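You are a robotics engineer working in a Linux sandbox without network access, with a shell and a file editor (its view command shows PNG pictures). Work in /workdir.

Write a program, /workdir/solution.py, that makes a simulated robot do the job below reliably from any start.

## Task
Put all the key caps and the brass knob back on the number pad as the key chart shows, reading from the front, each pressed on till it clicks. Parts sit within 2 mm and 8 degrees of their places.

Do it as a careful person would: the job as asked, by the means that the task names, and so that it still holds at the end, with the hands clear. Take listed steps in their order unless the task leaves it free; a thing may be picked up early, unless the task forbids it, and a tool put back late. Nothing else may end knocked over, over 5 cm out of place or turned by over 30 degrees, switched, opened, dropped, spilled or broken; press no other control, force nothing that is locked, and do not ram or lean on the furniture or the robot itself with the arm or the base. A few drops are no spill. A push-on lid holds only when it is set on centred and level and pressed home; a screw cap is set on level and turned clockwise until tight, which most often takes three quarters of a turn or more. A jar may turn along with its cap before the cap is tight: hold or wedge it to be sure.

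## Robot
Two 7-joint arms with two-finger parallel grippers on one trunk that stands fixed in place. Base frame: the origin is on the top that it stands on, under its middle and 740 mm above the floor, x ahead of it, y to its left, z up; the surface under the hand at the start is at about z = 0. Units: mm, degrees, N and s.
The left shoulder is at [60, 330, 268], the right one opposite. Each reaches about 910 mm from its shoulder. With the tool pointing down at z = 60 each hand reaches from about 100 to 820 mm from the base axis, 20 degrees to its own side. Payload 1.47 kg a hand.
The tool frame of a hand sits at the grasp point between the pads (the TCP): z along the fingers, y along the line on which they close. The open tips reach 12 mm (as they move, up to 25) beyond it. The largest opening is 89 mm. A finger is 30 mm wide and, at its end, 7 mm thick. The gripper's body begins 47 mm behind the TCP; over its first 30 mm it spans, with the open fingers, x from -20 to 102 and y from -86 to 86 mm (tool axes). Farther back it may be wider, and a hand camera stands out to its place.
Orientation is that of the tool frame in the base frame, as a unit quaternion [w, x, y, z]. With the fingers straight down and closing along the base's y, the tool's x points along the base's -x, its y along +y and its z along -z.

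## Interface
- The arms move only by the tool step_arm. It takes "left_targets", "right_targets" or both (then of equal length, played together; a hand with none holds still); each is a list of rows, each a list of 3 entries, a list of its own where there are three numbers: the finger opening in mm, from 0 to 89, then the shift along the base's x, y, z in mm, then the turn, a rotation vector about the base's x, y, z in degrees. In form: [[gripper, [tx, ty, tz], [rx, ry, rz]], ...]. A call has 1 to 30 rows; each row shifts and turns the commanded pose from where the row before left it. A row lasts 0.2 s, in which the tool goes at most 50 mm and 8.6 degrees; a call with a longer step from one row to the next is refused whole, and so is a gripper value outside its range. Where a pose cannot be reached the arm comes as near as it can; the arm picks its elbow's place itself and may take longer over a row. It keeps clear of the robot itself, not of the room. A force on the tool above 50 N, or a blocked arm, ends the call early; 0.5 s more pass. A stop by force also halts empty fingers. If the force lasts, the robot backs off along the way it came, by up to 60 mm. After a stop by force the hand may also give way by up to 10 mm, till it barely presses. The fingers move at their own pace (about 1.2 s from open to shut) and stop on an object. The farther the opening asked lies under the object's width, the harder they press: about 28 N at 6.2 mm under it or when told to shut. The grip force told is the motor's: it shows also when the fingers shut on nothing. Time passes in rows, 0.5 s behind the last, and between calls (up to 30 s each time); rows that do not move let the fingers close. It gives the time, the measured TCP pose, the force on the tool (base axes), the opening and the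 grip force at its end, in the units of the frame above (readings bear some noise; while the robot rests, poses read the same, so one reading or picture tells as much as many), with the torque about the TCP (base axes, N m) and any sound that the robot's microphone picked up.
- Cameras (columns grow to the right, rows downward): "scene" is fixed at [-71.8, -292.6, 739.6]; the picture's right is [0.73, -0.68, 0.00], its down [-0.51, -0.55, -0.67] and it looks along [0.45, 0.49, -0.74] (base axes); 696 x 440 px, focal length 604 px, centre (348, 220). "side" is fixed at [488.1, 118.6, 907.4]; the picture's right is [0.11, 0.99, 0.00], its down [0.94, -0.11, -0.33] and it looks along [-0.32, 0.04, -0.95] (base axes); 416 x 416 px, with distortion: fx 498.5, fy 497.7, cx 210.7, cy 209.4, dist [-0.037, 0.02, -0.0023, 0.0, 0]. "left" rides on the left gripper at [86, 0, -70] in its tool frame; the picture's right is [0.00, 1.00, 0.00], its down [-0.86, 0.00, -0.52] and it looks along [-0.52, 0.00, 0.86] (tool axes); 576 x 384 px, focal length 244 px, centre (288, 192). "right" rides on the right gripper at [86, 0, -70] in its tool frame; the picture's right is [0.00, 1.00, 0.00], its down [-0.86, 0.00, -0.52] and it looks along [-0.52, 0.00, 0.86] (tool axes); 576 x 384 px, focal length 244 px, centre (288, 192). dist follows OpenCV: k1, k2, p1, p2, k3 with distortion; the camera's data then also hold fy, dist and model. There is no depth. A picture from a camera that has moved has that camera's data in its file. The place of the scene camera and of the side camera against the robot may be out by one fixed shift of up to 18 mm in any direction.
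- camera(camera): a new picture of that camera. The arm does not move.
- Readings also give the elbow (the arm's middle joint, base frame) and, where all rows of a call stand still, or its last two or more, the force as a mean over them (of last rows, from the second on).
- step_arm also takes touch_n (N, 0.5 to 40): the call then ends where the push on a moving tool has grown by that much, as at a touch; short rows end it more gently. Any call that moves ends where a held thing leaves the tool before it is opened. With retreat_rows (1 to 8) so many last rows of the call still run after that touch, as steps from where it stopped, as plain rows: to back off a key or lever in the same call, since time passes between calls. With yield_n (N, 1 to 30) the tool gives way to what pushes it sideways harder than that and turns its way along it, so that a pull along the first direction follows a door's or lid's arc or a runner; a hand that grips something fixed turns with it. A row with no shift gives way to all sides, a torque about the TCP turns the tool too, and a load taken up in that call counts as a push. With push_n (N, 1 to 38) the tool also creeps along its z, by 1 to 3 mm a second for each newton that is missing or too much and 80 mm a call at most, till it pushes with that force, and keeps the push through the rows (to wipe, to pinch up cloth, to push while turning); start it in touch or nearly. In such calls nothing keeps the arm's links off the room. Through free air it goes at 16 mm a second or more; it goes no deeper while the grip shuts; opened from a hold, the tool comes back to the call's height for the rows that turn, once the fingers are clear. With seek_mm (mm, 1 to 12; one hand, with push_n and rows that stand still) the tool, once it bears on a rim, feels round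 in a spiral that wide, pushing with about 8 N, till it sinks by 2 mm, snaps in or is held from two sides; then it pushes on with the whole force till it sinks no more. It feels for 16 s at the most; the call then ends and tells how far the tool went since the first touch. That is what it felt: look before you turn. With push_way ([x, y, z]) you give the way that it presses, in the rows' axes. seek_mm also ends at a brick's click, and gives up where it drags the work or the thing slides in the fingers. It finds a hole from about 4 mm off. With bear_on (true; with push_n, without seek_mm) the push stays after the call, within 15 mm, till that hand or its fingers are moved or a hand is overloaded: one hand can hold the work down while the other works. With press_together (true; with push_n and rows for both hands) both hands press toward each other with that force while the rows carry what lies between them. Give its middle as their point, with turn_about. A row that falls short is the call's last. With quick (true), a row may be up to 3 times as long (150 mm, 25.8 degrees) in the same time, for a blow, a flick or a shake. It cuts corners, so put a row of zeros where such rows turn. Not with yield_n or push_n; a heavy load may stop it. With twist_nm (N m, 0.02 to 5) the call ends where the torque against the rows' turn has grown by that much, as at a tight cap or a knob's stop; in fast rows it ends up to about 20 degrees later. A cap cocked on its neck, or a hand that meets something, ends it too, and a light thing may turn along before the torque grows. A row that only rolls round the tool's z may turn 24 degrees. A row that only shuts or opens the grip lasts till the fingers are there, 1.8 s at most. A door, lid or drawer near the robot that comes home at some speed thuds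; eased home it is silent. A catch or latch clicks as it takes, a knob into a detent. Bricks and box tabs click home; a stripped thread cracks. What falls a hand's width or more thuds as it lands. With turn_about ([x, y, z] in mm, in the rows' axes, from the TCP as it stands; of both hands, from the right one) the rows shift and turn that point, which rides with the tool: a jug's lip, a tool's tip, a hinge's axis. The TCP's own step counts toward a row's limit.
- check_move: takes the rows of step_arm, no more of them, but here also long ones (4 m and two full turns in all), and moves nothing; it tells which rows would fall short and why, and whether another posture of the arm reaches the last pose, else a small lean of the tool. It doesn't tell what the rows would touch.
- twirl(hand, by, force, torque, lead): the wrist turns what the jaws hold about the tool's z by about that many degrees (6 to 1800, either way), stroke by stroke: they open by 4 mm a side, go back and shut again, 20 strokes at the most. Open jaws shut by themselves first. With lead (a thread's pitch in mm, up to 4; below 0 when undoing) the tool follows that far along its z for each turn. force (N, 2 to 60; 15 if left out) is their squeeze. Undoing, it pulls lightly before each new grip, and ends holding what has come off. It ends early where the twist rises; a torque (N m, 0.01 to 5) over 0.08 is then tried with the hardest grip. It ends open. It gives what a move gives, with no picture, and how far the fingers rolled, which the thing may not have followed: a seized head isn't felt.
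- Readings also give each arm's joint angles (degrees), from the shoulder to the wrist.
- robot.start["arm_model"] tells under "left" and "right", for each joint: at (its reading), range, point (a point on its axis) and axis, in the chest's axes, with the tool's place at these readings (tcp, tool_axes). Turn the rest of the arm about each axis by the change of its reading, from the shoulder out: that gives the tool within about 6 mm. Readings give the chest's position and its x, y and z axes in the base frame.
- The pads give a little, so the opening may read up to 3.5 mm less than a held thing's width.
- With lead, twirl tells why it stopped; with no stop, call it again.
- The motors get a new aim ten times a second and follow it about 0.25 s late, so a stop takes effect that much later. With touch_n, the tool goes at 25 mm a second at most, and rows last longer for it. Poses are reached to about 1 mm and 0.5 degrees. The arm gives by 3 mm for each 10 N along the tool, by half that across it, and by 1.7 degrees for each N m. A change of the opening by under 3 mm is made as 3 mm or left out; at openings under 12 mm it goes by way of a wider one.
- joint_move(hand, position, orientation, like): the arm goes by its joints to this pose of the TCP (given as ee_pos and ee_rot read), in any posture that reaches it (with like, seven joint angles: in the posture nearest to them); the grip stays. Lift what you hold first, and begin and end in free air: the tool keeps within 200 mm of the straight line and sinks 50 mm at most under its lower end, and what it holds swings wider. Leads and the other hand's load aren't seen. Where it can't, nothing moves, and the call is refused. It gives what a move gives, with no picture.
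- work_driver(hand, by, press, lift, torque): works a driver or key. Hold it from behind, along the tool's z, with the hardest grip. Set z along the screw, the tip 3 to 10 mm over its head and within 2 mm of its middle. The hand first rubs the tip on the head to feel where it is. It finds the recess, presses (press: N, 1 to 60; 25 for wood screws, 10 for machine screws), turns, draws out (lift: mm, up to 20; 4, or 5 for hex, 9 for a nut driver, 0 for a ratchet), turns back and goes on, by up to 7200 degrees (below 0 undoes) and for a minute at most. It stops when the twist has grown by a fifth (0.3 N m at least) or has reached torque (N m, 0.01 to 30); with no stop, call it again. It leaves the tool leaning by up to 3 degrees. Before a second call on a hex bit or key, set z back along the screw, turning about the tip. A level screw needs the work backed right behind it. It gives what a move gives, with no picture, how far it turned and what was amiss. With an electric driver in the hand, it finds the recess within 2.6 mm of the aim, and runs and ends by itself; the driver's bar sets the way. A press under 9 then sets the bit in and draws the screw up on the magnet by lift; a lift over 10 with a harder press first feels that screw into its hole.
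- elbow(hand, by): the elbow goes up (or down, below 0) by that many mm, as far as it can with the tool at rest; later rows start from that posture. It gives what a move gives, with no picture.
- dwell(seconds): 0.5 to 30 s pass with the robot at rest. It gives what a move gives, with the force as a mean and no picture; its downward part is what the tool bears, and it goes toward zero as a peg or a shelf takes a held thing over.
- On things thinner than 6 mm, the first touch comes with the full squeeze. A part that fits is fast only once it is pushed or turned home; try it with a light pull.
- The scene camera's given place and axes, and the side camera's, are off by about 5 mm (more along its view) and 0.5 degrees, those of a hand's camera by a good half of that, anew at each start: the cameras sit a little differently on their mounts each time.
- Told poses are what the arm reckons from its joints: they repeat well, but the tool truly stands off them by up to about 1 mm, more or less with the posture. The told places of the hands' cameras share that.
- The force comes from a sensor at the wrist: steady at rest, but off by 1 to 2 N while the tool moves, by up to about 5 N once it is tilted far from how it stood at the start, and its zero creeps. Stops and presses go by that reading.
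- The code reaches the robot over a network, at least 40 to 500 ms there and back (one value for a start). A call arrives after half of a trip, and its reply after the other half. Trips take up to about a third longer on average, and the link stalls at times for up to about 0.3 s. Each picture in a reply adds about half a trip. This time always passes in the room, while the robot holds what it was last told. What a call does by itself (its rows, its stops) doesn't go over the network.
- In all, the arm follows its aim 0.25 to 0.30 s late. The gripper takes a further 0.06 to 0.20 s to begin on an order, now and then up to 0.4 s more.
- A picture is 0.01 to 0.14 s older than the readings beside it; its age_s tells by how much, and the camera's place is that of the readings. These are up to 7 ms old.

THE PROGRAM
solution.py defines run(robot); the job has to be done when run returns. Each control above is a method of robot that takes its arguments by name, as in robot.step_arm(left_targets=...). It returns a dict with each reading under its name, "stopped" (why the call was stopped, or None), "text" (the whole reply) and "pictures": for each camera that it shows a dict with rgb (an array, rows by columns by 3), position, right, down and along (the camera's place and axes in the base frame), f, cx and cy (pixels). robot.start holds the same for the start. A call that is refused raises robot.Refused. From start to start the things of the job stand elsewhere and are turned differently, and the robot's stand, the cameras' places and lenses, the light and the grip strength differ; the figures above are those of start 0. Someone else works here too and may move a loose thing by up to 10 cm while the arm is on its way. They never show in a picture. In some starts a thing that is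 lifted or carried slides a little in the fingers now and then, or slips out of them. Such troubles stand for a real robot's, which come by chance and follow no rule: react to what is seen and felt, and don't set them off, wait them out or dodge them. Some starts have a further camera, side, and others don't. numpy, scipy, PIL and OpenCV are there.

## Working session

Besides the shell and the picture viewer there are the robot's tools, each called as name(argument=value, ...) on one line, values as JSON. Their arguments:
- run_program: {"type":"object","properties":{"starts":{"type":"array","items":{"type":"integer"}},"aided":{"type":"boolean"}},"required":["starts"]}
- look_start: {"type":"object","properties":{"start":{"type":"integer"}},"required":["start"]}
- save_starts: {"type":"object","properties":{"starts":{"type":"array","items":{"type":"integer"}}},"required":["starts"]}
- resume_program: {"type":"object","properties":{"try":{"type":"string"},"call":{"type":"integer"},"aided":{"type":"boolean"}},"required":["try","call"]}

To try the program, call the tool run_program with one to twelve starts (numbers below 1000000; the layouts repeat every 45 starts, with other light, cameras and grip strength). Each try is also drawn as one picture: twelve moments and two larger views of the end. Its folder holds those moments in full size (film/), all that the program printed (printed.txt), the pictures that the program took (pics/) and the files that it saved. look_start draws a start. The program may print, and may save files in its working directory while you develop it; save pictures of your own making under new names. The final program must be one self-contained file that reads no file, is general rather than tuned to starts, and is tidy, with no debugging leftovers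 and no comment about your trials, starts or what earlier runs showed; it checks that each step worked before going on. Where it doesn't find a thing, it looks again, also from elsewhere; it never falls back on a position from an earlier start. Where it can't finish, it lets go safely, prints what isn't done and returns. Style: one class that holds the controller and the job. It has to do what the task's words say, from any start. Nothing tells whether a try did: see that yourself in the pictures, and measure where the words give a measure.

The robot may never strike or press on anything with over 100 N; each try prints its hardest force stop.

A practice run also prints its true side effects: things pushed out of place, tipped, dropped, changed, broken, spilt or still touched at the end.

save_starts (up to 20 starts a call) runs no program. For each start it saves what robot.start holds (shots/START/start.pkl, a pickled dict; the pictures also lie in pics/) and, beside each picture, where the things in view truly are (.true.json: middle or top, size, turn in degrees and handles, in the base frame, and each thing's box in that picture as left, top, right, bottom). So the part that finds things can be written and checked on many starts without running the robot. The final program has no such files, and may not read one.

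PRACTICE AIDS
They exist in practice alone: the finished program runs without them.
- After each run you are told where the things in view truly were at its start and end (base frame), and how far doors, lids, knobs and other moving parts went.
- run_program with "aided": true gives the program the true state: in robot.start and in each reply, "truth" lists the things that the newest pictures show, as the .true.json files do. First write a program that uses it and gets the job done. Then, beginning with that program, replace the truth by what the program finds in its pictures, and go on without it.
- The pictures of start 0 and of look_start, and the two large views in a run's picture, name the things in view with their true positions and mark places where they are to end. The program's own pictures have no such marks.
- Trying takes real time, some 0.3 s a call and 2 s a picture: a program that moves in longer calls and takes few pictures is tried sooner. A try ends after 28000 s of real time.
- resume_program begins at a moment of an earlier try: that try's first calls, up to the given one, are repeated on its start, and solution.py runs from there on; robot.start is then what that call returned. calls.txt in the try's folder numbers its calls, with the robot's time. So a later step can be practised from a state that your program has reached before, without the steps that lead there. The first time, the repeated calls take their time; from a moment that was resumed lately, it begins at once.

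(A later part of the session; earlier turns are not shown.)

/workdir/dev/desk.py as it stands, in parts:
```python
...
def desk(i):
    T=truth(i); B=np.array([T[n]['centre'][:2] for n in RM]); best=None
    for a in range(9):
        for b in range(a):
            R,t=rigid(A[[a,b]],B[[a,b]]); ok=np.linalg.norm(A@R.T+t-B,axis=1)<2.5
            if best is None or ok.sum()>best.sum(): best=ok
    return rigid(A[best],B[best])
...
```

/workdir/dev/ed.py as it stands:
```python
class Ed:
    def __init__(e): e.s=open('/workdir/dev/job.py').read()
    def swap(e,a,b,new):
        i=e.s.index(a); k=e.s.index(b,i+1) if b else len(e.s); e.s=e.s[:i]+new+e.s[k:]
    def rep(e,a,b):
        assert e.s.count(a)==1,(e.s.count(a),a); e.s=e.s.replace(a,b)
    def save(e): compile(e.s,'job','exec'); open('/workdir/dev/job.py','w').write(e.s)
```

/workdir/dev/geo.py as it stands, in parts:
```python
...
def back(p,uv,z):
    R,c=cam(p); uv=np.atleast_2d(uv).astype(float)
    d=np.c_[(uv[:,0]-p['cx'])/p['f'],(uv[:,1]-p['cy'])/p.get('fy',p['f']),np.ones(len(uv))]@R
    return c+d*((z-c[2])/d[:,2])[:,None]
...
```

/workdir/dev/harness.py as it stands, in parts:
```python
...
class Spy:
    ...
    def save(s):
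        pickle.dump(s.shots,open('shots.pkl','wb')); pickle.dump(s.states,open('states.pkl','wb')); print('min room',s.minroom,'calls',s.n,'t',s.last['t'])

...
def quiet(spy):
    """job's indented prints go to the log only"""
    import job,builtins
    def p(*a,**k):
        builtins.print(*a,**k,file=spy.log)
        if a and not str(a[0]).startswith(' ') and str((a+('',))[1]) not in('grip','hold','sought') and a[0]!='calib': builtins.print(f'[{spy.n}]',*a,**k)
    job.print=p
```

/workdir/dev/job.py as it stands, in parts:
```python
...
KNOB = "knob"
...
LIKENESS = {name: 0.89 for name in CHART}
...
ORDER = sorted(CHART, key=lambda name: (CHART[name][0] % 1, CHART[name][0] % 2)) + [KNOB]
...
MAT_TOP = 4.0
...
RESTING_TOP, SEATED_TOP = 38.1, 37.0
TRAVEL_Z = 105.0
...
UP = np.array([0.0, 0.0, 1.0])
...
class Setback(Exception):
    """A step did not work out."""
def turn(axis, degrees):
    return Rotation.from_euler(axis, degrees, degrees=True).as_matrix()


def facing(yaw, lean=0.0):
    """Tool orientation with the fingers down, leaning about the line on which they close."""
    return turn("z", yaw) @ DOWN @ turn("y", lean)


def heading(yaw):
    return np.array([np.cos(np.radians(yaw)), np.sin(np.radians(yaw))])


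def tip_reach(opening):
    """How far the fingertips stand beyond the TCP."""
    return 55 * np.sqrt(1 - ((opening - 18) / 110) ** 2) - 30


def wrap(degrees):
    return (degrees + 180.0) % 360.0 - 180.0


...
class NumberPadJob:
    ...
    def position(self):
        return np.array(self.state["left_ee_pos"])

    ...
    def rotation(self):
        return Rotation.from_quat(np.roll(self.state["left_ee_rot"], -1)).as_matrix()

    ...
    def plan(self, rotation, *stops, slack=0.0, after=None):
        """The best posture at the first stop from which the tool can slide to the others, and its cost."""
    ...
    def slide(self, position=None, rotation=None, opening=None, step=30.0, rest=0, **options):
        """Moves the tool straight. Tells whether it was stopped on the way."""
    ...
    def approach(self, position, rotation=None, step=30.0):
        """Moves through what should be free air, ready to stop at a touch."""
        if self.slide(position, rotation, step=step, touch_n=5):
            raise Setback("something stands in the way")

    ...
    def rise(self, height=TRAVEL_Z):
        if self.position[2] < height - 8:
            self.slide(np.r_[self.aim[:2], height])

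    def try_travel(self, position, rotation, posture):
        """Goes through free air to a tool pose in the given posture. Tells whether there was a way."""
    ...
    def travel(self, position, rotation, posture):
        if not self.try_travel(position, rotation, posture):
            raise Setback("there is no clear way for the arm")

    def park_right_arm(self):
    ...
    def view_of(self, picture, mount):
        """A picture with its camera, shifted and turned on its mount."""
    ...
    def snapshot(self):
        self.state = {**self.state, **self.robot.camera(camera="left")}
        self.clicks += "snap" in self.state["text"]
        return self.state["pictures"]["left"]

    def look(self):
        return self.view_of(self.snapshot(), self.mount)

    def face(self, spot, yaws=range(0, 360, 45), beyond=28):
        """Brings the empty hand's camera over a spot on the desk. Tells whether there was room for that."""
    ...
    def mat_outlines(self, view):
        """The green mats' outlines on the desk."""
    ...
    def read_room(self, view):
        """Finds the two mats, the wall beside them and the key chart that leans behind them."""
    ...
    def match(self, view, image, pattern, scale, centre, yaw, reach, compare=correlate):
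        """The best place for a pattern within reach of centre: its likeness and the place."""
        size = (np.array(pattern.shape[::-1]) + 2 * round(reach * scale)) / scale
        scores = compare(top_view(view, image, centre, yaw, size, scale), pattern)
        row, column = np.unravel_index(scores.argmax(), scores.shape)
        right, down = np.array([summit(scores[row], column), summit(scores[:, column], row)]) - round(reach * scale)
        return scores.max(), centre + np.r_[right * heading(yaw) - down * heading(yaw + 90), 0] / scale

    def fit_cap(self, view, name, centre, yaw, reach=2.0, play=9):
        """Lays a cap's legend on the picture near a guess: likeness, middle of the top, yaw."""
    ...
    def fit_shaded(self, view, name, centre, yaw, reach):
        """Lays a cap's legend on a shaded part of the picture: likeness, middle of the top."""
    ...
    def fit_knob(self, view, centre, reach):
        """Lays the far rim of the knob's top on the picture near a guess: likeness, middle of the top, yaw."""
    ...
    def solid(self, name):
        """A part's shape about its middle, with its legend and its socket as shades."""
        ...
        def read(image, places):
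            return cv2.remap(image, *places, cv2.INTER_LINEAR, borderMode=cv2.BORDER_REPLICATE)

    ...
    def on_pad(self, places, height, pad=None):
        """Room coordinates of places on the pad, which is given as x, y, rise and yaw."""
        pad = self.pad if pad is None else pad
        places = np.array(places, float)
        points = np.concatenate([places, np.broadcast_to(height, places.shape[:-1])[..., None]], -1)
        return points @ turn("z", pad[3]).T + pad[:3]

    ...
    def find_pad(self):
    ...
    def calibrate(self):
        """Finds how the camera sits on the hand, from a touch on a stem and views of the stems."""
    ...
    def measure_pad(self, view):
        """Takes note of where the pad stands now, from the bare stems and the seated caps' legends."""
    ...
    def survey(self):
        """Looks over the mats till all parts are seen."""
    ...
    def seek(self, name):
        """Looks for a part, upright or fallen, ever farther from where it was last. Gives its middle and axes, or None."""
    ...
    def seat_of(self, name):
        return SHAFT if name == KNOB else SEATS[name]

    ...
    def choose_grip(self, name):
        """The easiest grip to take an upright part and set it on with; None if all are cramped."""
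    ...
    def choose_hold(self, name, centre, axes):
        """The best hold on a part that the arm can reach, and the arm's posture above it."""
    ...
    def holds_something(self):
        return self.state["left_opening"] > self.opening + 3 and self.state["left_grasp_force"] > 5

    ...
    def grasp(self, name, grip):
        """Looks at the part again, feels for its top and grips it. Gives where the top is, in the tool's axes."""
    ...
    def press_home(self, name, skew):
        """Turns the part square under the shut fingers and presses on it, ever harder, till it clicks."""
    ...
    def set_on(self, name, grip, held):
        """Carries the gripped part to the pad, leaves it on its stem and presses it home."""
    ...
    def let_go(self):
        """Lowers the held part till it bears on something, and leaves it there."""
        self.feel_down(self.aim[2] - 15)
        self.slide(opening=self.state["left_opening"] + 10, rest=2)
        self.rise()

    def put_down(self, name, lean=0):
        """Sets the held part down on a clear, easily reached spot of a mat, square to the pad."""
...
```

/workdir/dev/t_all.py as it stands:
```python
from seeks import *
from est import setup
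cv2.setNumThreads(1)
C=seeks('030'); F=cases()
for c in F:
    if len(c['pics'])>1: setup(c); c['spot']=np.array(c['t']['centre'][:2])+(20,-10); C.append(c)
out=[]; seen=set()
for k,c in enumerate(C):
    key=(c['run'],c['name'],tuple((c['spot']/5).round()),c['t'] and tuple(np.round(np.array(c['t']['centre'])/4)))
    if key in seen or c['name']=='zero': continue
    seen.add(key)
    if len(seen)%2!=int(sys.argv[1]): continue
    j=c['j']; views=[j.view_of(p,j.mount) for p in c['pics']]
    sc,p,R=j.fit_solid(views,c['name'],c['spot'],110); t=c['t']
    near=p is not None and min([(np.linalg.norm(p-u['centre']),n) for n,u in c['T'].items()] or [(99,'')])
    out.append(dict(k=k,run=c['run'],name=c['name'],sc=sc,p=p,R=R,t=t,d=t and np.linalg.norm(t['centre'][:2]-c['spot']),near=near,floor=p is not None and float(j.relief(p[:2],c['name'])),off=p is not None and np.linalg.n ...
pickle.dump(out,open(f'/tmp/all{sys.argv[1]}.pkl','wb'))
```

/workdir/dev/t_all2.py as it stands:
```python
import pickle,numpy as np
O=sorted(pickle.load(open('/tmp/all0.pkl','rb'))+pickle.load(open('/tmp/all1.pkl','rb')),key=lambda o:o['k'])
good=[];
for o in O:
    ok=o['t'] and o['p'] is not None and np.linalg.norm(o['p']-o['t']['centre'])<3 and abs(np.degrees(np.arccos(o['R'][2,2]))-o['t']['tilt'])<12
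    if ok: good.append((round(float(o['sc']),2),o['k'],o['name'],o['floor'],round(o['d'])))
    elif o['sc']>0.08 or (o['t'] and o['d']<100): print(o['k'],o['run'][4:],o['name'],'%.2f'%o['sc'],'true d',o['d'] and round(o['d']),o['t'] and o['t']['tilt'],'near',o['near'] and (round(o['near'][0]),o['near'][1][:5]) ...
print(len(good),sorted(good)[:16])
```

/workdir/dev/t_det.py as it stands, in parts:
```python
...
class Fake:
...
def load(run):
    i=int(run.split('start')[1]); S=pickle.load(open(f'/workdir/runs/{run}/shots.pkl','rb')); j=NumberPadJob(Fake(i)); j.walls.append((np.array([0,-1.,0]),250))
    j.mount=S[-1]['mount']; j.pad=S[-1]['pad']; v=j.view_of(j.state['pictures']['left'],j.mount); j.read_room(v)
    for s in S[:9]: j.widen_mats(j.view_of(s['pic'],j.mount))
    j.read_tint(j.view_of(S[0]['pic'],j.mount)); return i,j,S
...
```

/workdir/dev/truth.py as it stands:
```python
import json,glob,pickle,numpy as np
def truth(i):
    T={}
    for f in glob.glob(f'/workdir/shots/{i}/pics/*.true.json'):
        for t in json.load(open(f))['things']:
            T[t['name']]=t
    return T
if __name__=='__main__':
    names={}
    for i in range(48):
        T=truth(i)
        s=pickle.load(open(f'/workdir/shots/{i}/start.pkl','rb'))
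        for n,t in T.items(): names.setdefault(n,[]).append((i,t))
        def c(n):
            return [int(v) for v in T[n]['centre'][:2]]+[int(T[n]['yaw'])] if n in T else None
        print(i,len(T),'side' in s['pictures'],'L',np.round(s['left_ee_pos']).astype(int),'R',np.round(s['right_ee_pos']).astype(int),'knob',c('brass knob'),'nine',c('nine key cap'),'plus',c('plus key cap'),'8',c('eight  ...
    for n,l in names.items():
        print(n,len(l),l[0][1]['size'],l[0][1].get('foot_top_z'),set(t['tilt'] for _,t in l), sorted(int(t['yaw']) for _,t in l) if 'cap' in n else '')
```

```bash
cd /workdir/dev; python - <<'E'
from ed import Ed
e=Ed()
e.rep('''                    self.let_go()
                    return
        raise Setback("there is no clear spot''','''                    self.let_go()
                    self.fallen[name] = np.r_[spot, MAT_TOP + 12] + self.solid(name).corners
                    return
        raise Setback("there is no clear spot''')
e.swap('    def relay(',None,'''    def comes_free(self):
        """Pulls lightly on what the fingers hold. Lets it go if it is fast."""
        self.slide(rest=2)
        height, unladen = self.aim[2], self.state["left_wrist_force"][2]
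        for _ in range(2):
            self.slide(self.aim + 2.5 * UP, step=1.5, rest=3)
            print("   pull", round(unladen - self.state["left_wrist_force"][2], 1))
            if unladen - self.state["left_wrist_force"][2] > 1.4 and self.state["left_wrist_force"][2] < -1.0:
                self.slide(np.r_[self.aim[:2], height], step=1.0)
                self.slide(opening=self.state["left_opening"] + 6, rest=2)
                return False
        return True

    def relay(self, name, hold, posture):
        """Takes a part however it lies and sets it down on a mat, as nearly upright as the hand can lean."""
        self.travel(np.r_[hold.position[:2], TRAVEL_Z], facing(hold.yaw, hold.lean), posture)
        self.slide(opening=hold.opening)
        self.approach(hold.position + 18 * UP)
        if self.slide(hold.position, step=0.8, touch_n=2.5):
            print("   touched", (self.position - hold.position).round(1))
            if self.position[2] > hold.position[2] + 3:
                raise Setback("the fingers did not get down beside it")
            self.slide(self.aim + 1.5 * UP)
        self.loose.pop(name, None)
        self.fallen.pop(name, None)
        self.slide(opening=hold.width - 7, rest=2)
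        if not self.holds_something():
            raise Setback("the fingers shut on nothing")
        if self.comes_free():
            self.put_down(name, hold.last_lean)
        elif np.linalg.norm((self.last_seen[name] - self.on_pad(self.seat_of(name), 0))[:2]) < 3:
            self.seated.add(name)
        else:
            raise Setback("what the fingers took is not loose")

    def refit(self, name, may_move_it):
        """One attempt at a part. Tells whether another is worth making now."""
        grip = name in self.loose and self.choose_grip(name)
        if not grip:
            pose = (may_move_it or name not in self.loose) and self.seek(name)
            grip = pose and name in self.loose and self.choose_grip(name)
            way = pose and not grip and self.choose_hold(name, *pose)
            if not (grip or way):
                return False
        try:
            if grip:
                self.set_on(name, grip, self.grasp(name, grip))
            else:
                self.relay(name, *way)
        except Setback as setback:
            print(f"{name}: {setback}")
            self.failures[(name, grip.turn) if grip else (name, round(way[0].yaw % 360 / 45), way[0].lean)] += 1
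            if self.holds_something():
                self.put_down(name)
        finally:
            self.last_seen[name] = self.position + self.rotation[:, 2] * tip_reach(0)
            if self.holds_something():
                self.let_go()
        return True

    # ---------------------------------------------------------------- the job

    def get_ready(self):
        """Finds the mats, the pad and the parts."""
        self.find_mats()
        self.find_pad()
        self.calibrate()
        self.survey()

    def refit_all(self):
        """Goes over the parts several times. Those that are hard to get at wait till the others are out of the way."""
        for lap in range(4):
            for name in ORDER:
                for _ in range(7):
                    try:
                        if name in self.seated or not self.refit(name, may_move_it=lap > 0):
                            break
                    except Setback as setback:
                        print(f"{name}: {setback}")

    def inspect(self):
        """Looks the pad over from several sides. Gives the parts that clicked but do not show square on their seats."""
        doubtful = set(self.seated)
        for yaw in self.pad[3] + np.array([0, 180, 90, 270]):
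            if doubtful and self.face(self.on_pad((10, 0), 0)[:2], [yaw], beyond=45):
                view = self.look()
                self.measure_pad(view)
                sights = {name: self.sight_on_seat(view, name, SEATED_TOP) for name in doubtful}
                doubtful = {name for name, (offset, skew) in sights.items() if offset > 2 or abs(skew) > 8}
        return doubtful

    def withdraw(self):
        """Leaves the hand empty and well above the desk."""
        if self.holds_something():
            self.let_go()
        high = np.r_[self.aim[:2], max(self.aim[2], 190)]
        self.try_travel(high, self.aim_rot, self.plan(self.aim_rot, high)[1])

    def insist(self, step):
        """Runs a step, again after a setback, and gives its result."""
        for _ in range(2):
            try:
                return step()
            except Setback as setback:
                print(f"Once more, since {setback}")
        return step()

    def run(self):
        doubtful = set()
        try:
            self.park_right_arm()
            self.insist(self.get_ready)
            self.refit_all()
            doubtful = self.insist(self.inspect)
        except Setback as setback:
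            print(f"Stopped, since {setback}")
        try:
            self.insist(self.withdraw)
        except Setback as setback:
            print(f"The hand could not withdraw, since {setback}")
        missing = [name for name in ORDER if name not in self.seated]
        if missing:
            print("Not put back:", ", ".join(missing))
        if doubtful:
            print("Clicked, but not seen in place:", ", ".join(sorted(doubtful)))
        if not missing and not doubtful:
            print("All the key caps and the knob are on the pad, and each has clicked.")


def run(robot):
    NumberPadJob(robot).run()
''')
e.swap('    def skew_on_stem(','    def press_home(','''    def sight_on_seat(self, view, name, top):
        """By how many mm and degrees a part is off its place on the pad; infinitely far if it does not show there."""
        expected, square = self.on_pad(self.seat_of(name), top), self.pad[3] - 90
        if name == KNOB:
            score, place, skew = self.fit_knob(view, expected, 5)
        else:
            score, place = self.fit_shaded(view, name, expected, square, 5)
            skew = wrap(self.fit_cap(view, name, place, square, play=12)[2] - square)
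            score = max(score, self.fit_shaded(view, name, place, square + skew, 1)[0])
        print("   sits", name, round(score, 2), np.round((place - expected) @ turn("z", self.pad[3]), 1)[:2], round(skew, 1))
        return np.linalg.norm(place - expected) if score > LIKENESS[name] - 0.12 else np.inf, skew

    def skew_on_stem(self, name, yaw):
        """Looks at the part that was left on its stem. Gives by how many degrees it is turned from square."""
        self.rise(76)
        self.slide(np.r_[self.on_pad(self.seat_of(name), 0)[:2] + 25 * heading(yaw), 76], facing(yaw), opening=0, rest=2)
        offset, skew = self.sight_on_seat(self.look(), name, RESTING_TOP)
        if offset > 3 and not self.clicks:
            raise Setback("it did not stay on its stem")
        return skew

''')
e.rep('''    def read_room(self, view):
        """Finds the two mats, the wall beside them and the key chart that leans behind them."""
        mats = sorted(self.mat_outlines(view), key=lambda outline: -outline[:, 1].mean())
        if len(mats) < 2:
            raise Setback("the mats are not in view")
''','''    def read_room(self):
        """Finds the two mats, the wall beside them and the key chart that leans behind them. Tells whether they show."""
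        view = self.view_of(self.overview, self.mount)
        mats = sorted(self.mat_outlines(view), key=lambda outline: -outline[:, 1].mean())
        if len(mats) < 2:
            return False
''')
e.rep('''0.866 * (chart_offset - 5))]
''','''0.866 * (chart_offset - 5))]
        return True

    def find_mats(self):
        """Reads the room from where the hand starts or, failing that, from higher up and turned."""
        for yaw in (20, -40, 20, 0):
            if self.read_room():
                return
            self.approach(self.aim + 25 * UP, turn("z", yaw) @ self.aim_rot)
            self.overview = self.snapshot()
        raise Setback("the mats were not found")
''')
e.rep('''        self.read_room(self.view_of(self.robot.start["pictures"]["left"], self.mount))
''','''        self.read_room()
''')
e.rep('''        self.walls = []
''','''        self.overview = robot.start["pictures"]["left"]
        self.ahead = 0.0
        self.walls = []
''')
e.save()
E
python lint.py; cat lint.py; sed -i 's/ and str((a+(.*,))\[1\]) not in.*!=.calib.:/:/' harness.py; tail -4 harness.py
python - <<'E'
import sys; sys.path.insert(0,'/workdir/dev')
from t_det import *
for i in range(45):
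    j=NumberPadJob(Fake(i)); j.walls=[0]; 
    n=len(j.mat_outlines(j.view_of(j.overview,j.mount)))
    ok=j.read_room(); print((i,n,[int(cv2.contourArea(m)/1000) for m in j.mats]),end=' ')
E
```

```text
undefined attrs set() unused {'run'}
undefined set() unused {'PITCH', 'run'}
lines 1463 long [699, 708, 940, 949, 1038, 1045, 1175, 1188, 1221, 1272]
import ast,sys,builtins,symtable
f=sys.argv[1] if len(sys.argv)>1 else '/workdir/dev/job.py'; src=open(f).read(); t=ast.parse(src)
defs={n.name:n for c in t.body if isinstance(c,ast.ClassDef) for n in c.body if isinstance(n,ast.FunctionDef)}
A=[n for n in ast.walk(t) if isinstance(n,ast.Attribute) and isinstance(n.value,ast.Name) and n.value.id=='self']
st={n.attr for n in A if isinstance(n.ctx,ast.Store)}; ld={n.attr for n in A if isinstance(n.ctx,ast.Load)}
print('undefined attrs',ld-st-set(defs),'unused',(st|set(defs))-ld-{'__init__'})
top=symtable.symtable(src,f,'exec'); G={s.get_name() for s in top.get_symbols() if s.is_assigned() or s.is_imported() or s.is_namespace()}; used=set()
def walk(s):
    for y in s.get_symbols():
        if y.is_referenced() and (y.is_global() or s is top): used.add(y.get_name())
    for c in s.get_children(): walk(c)
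walk(top); print('undefined',used-G-set(dir(builtins)),'unused',G-used)
F={n.name:n for n in t.body if isinstance(n,ast.FunctionDef)}
for n in ast.walk(t):
    if isinstance(n,ast.Call) and not any(isinstance(a,ast.Starred) for a in n.args):
        d,o=(defs.get(n.func.attr),1) if isinstance(n.func,ast.Attribute) and getattr(n.func.value,'id','')=='self' else (F.get(getattr(n.func,'id','')),0)
        if d and not d.args.vararg:
            k=len(d.args.args)-o
            if len(n.args)>k or len(n.args)+len(n.keywords)<k-len(d.args.defaults): print('args',n.lineno,d.name)
print('lines',src.count('\n'),'long',[i+1 for i,l in enumerate(src.split('\n')) if len(l)>125])
    def p(*a,**k):
        builtins.print(*a,**k,file=spy.log)
        if a and not str(a[0]).startswith(' '): builtins.print(f'[{spy.n}]',*a,**k)
    job.print=p
(0, 2, [28, 19]) (1, 2, [17, 19]) (2, 2, [28, 28]) (3, 2, [28, 26]) (4, 2, [9, 17]) (5, 2, [28, 29]) (6, 2, [12, 5]) (7, 2, [19, 18]) (8, 2, [28, 28]) (9, 2, [28, 21]) (10, 2, [23, 26]) (11, 2, [29, 29]) (12, 2, [29, 29]) (13, 2, [21, 25]) (14, 2, [28, 27]) (15, 2, [28, 26]) (16, 2, [28, 27]) (17, 2, [28, 26]) (18, 2, [26, 24]) (19, 2, [30, 28]) (20, 2, [28, 21]) (21, 2, [29, 24]) (22, 2, [22, 23]) (23, 2, [27, 24]) (24, 2, [29, 29]) (25, 2, [27, 27]) (26, 2, [18, 17]) (27, 2, [13, 3]) (28, 2, [29, 28]) (29, 2, [23, 25]) (30, 2, [28, 28]) (31, 2, [28, 28]) (32, 2, [29, 19]) (33, 2, [29, 28]) (34, 2, [24, 21]) (35, 2, [19, 28]) (36, 2, [8, 11]) (37, 2, [22, 29]) (38, 2, [11, 10]) (39, 2, [21, 26]) (40, 2, [28, 26]) (41, 2, [8, 6]) (42, 2, [7, 11]) (43, 2, [27, 21]) (44, 2, [28, 27]) 
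```

```bash
cd /workdir; python - <<'E'
import pickle,cv2,numpy as np
T=[]
for i in (27,6,41,42,36,4):
    s=pickle.load(open(f'shots/{i}/start.pkl','rb')); T.append(cv2.resize(s['pictures']['left']['rgb'],None,fx=.75,fy=.75,interpolation=cv2.INTER_AREA)); print(i,s['left_ee_pos'],s['left_ee_rot'],s['right_ee_pos'])
cv2.imwrite('/tmp/a.png',np.vstack([np.hstack(T[:3]),np.hstack(T[3:])])[...,::-1])
E
ls shots | sort -n | tail -5; ls runs | sed 's/.*start//' | sort -n | uniq | tr '\n' ' '
```

```text
27 [429.7, 501.0, 278.5] [0.001, 0.0, 1.0, 0.0] [388.6, 48.2, 305.0]
6 [404.3, 468.7, 259.5] [0.0, 0.001, 1.0, 0.0] [386.9, 61.7, 291.8]
41 [433.4, 472.2, 282.0] [0.0, 0.0, 1.0, 0.0] [541.1, 0.8, 275.7]
42 [430.4, 465.7, 277.8] [0.0, 0.001, 1.0, 0.0] [386.8, 60.5, 288.3]
36 [423.1, 480.6, 302.1] [-0.001, -0.001, 1.0, 0.0] [463.0, 3.8, 337.7]
4 [421.4, 482.6, 317.3] [0.0, 0.001, 1.0, 0.001] [463.0, 10.2, 300.3]
43
44
45
46
47
0 1 2 3 4 5 7 8 10 11 13 14 17 20 21 22 26 30 31 35 38 44 46 51 53 54 55 57 60 61 
```

View /tmp/a.png

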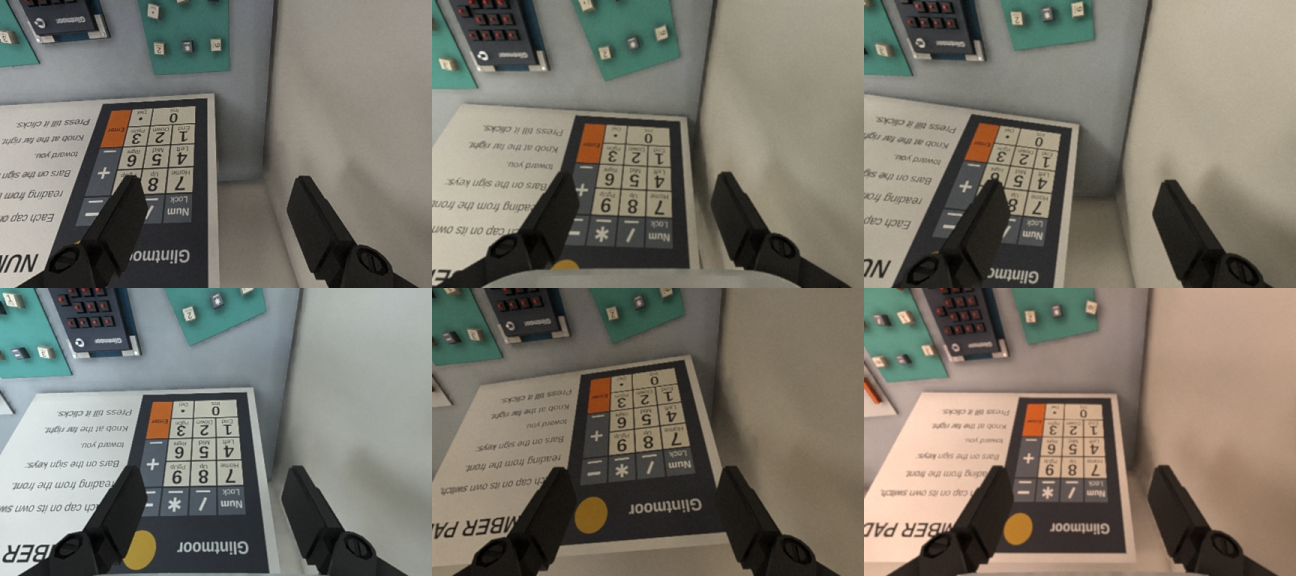

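```bash
cd /workdir/dev; python - <<'E'
from ed import Ed
e=Ed()
e.swap('    def find_mats(','    def widen_mats','''    def find_mats(self):
        """Reads the room from where the hand starts or, failing that, from farther back."""
        for _ in range(4):
            if self.read_room():
                return
            self.approach(self.aim + (-25, -25, 15))
            self.overview = self.snapshot()
        raise Setback("the mats were not found")

''')
e.save()
E
cat > driver.py <<'E'
import sys,pickle
sys.path.insert(0,'/workdir/dev')
from job import *
from harness import Spy,quiet
def run(robot):
    spy=Spy(robot); j=spy.job=NumberPadJob(spy); quiet(spy); pickle.dump(robot.start,open('start.pkl','wb'))
    try: j.run()
    finally: spy.save()
E
cat > build.py <<'E'
import re
s=open('/workdir/dev/job.py').read()
s=''.join(l for l in s.splitlines(True) if not re.match(r'\s*print\(" ',l))
compile(s,'solution','exec'); open('/workdir/solution.py','w').write(s)
E
export OMP_NUM_THREADS=1 OPENBLAS_NUM_THREADS=1; (python t_all.py 0 & python t_all.py 1; wait); python t_all2.py | tail -22 | cut -c1-400; python lint.py; cp driver.py ../solution.py
```

```text
11 start0 divide 0.13 true d 153 89 near (15, 'plus ') floor 16.0 off 76 24
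14 start0 divide 0.11 true d 150 89 near (138, 'plus ') floor 0.0 off 136 18
17 start0 divide 0.25 true d 104 89 near (1, 'divid') floor 19.141360134997853 off 104 34
24 start0 divide 0.12 true d 150 89 near (138, 'plus ') floor 0.0 off 136 17
37 start0 divide 0.11 true d 113 89 near (36, 'three') floor 19.141360134997853 off 61 30
79 start13 one 0.44 true d 130 93 near (2, 'five ') floor 0.0 off 94 6
80 start13 one 0.43 true d 129 93 near (2, 'five ') floor 0.0 off 1 6
81 start13 one 0.41 true d 123 93 near (2, 'five ') floor 4.0 off 2 12
137 start38 nine 0.17 true d 135 93 near (8, 'three') floor 16.0 off 132 15
139 start38 nine 0.19 true d 204 93 near (41, 'four ') floor 16.0 off 100 24
146 start38 nine 0.13 true d 202 93 near (5, 'seven') floor 16.0 off 70 14
158 start38 six 0.17 true d 115 93 near (50, 'four ') floor 4.0 off 140 9
161 start38 six 0.36 true d 129 93 near (1, 'nine ') floor 0.0 off 49 8
162 start38 six 0.39 true d 131 93 near (1, 'nine ') floor 0.0 off 82 8
130 [(0.13, 83, 'one', 0.0, 102), (0.19, 28, 'divide', 19.141360134997853, 0), (0.22, 21, 'divide', 19.141360134997853, 112), (0.23, 178, 'knob', 4.0, 1), (0.24, 177, 'knob', 4.0, 5), (0.27, 97, 'knob', 19.24136013499785, 13), (0.27, 125, 'nine', 0.0, 32), (0.28, 8, 'knob', 4.0, 0), (0.29, 75, 'two', 4.0, 2), (0.29, 216, 'lock', 4.0, 22), (0.3, 7, 'knob', 4.0, 46), (0.3, 205, 'divide', 4.0, 22), (
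undefined attrs set() unused {'run'}
undefined set() unused {'PITCH', 'run'}
lines 1463 long [699, 708, 940, 949, 1038, 1045, 1175, 1188, 1221, 1272]
```

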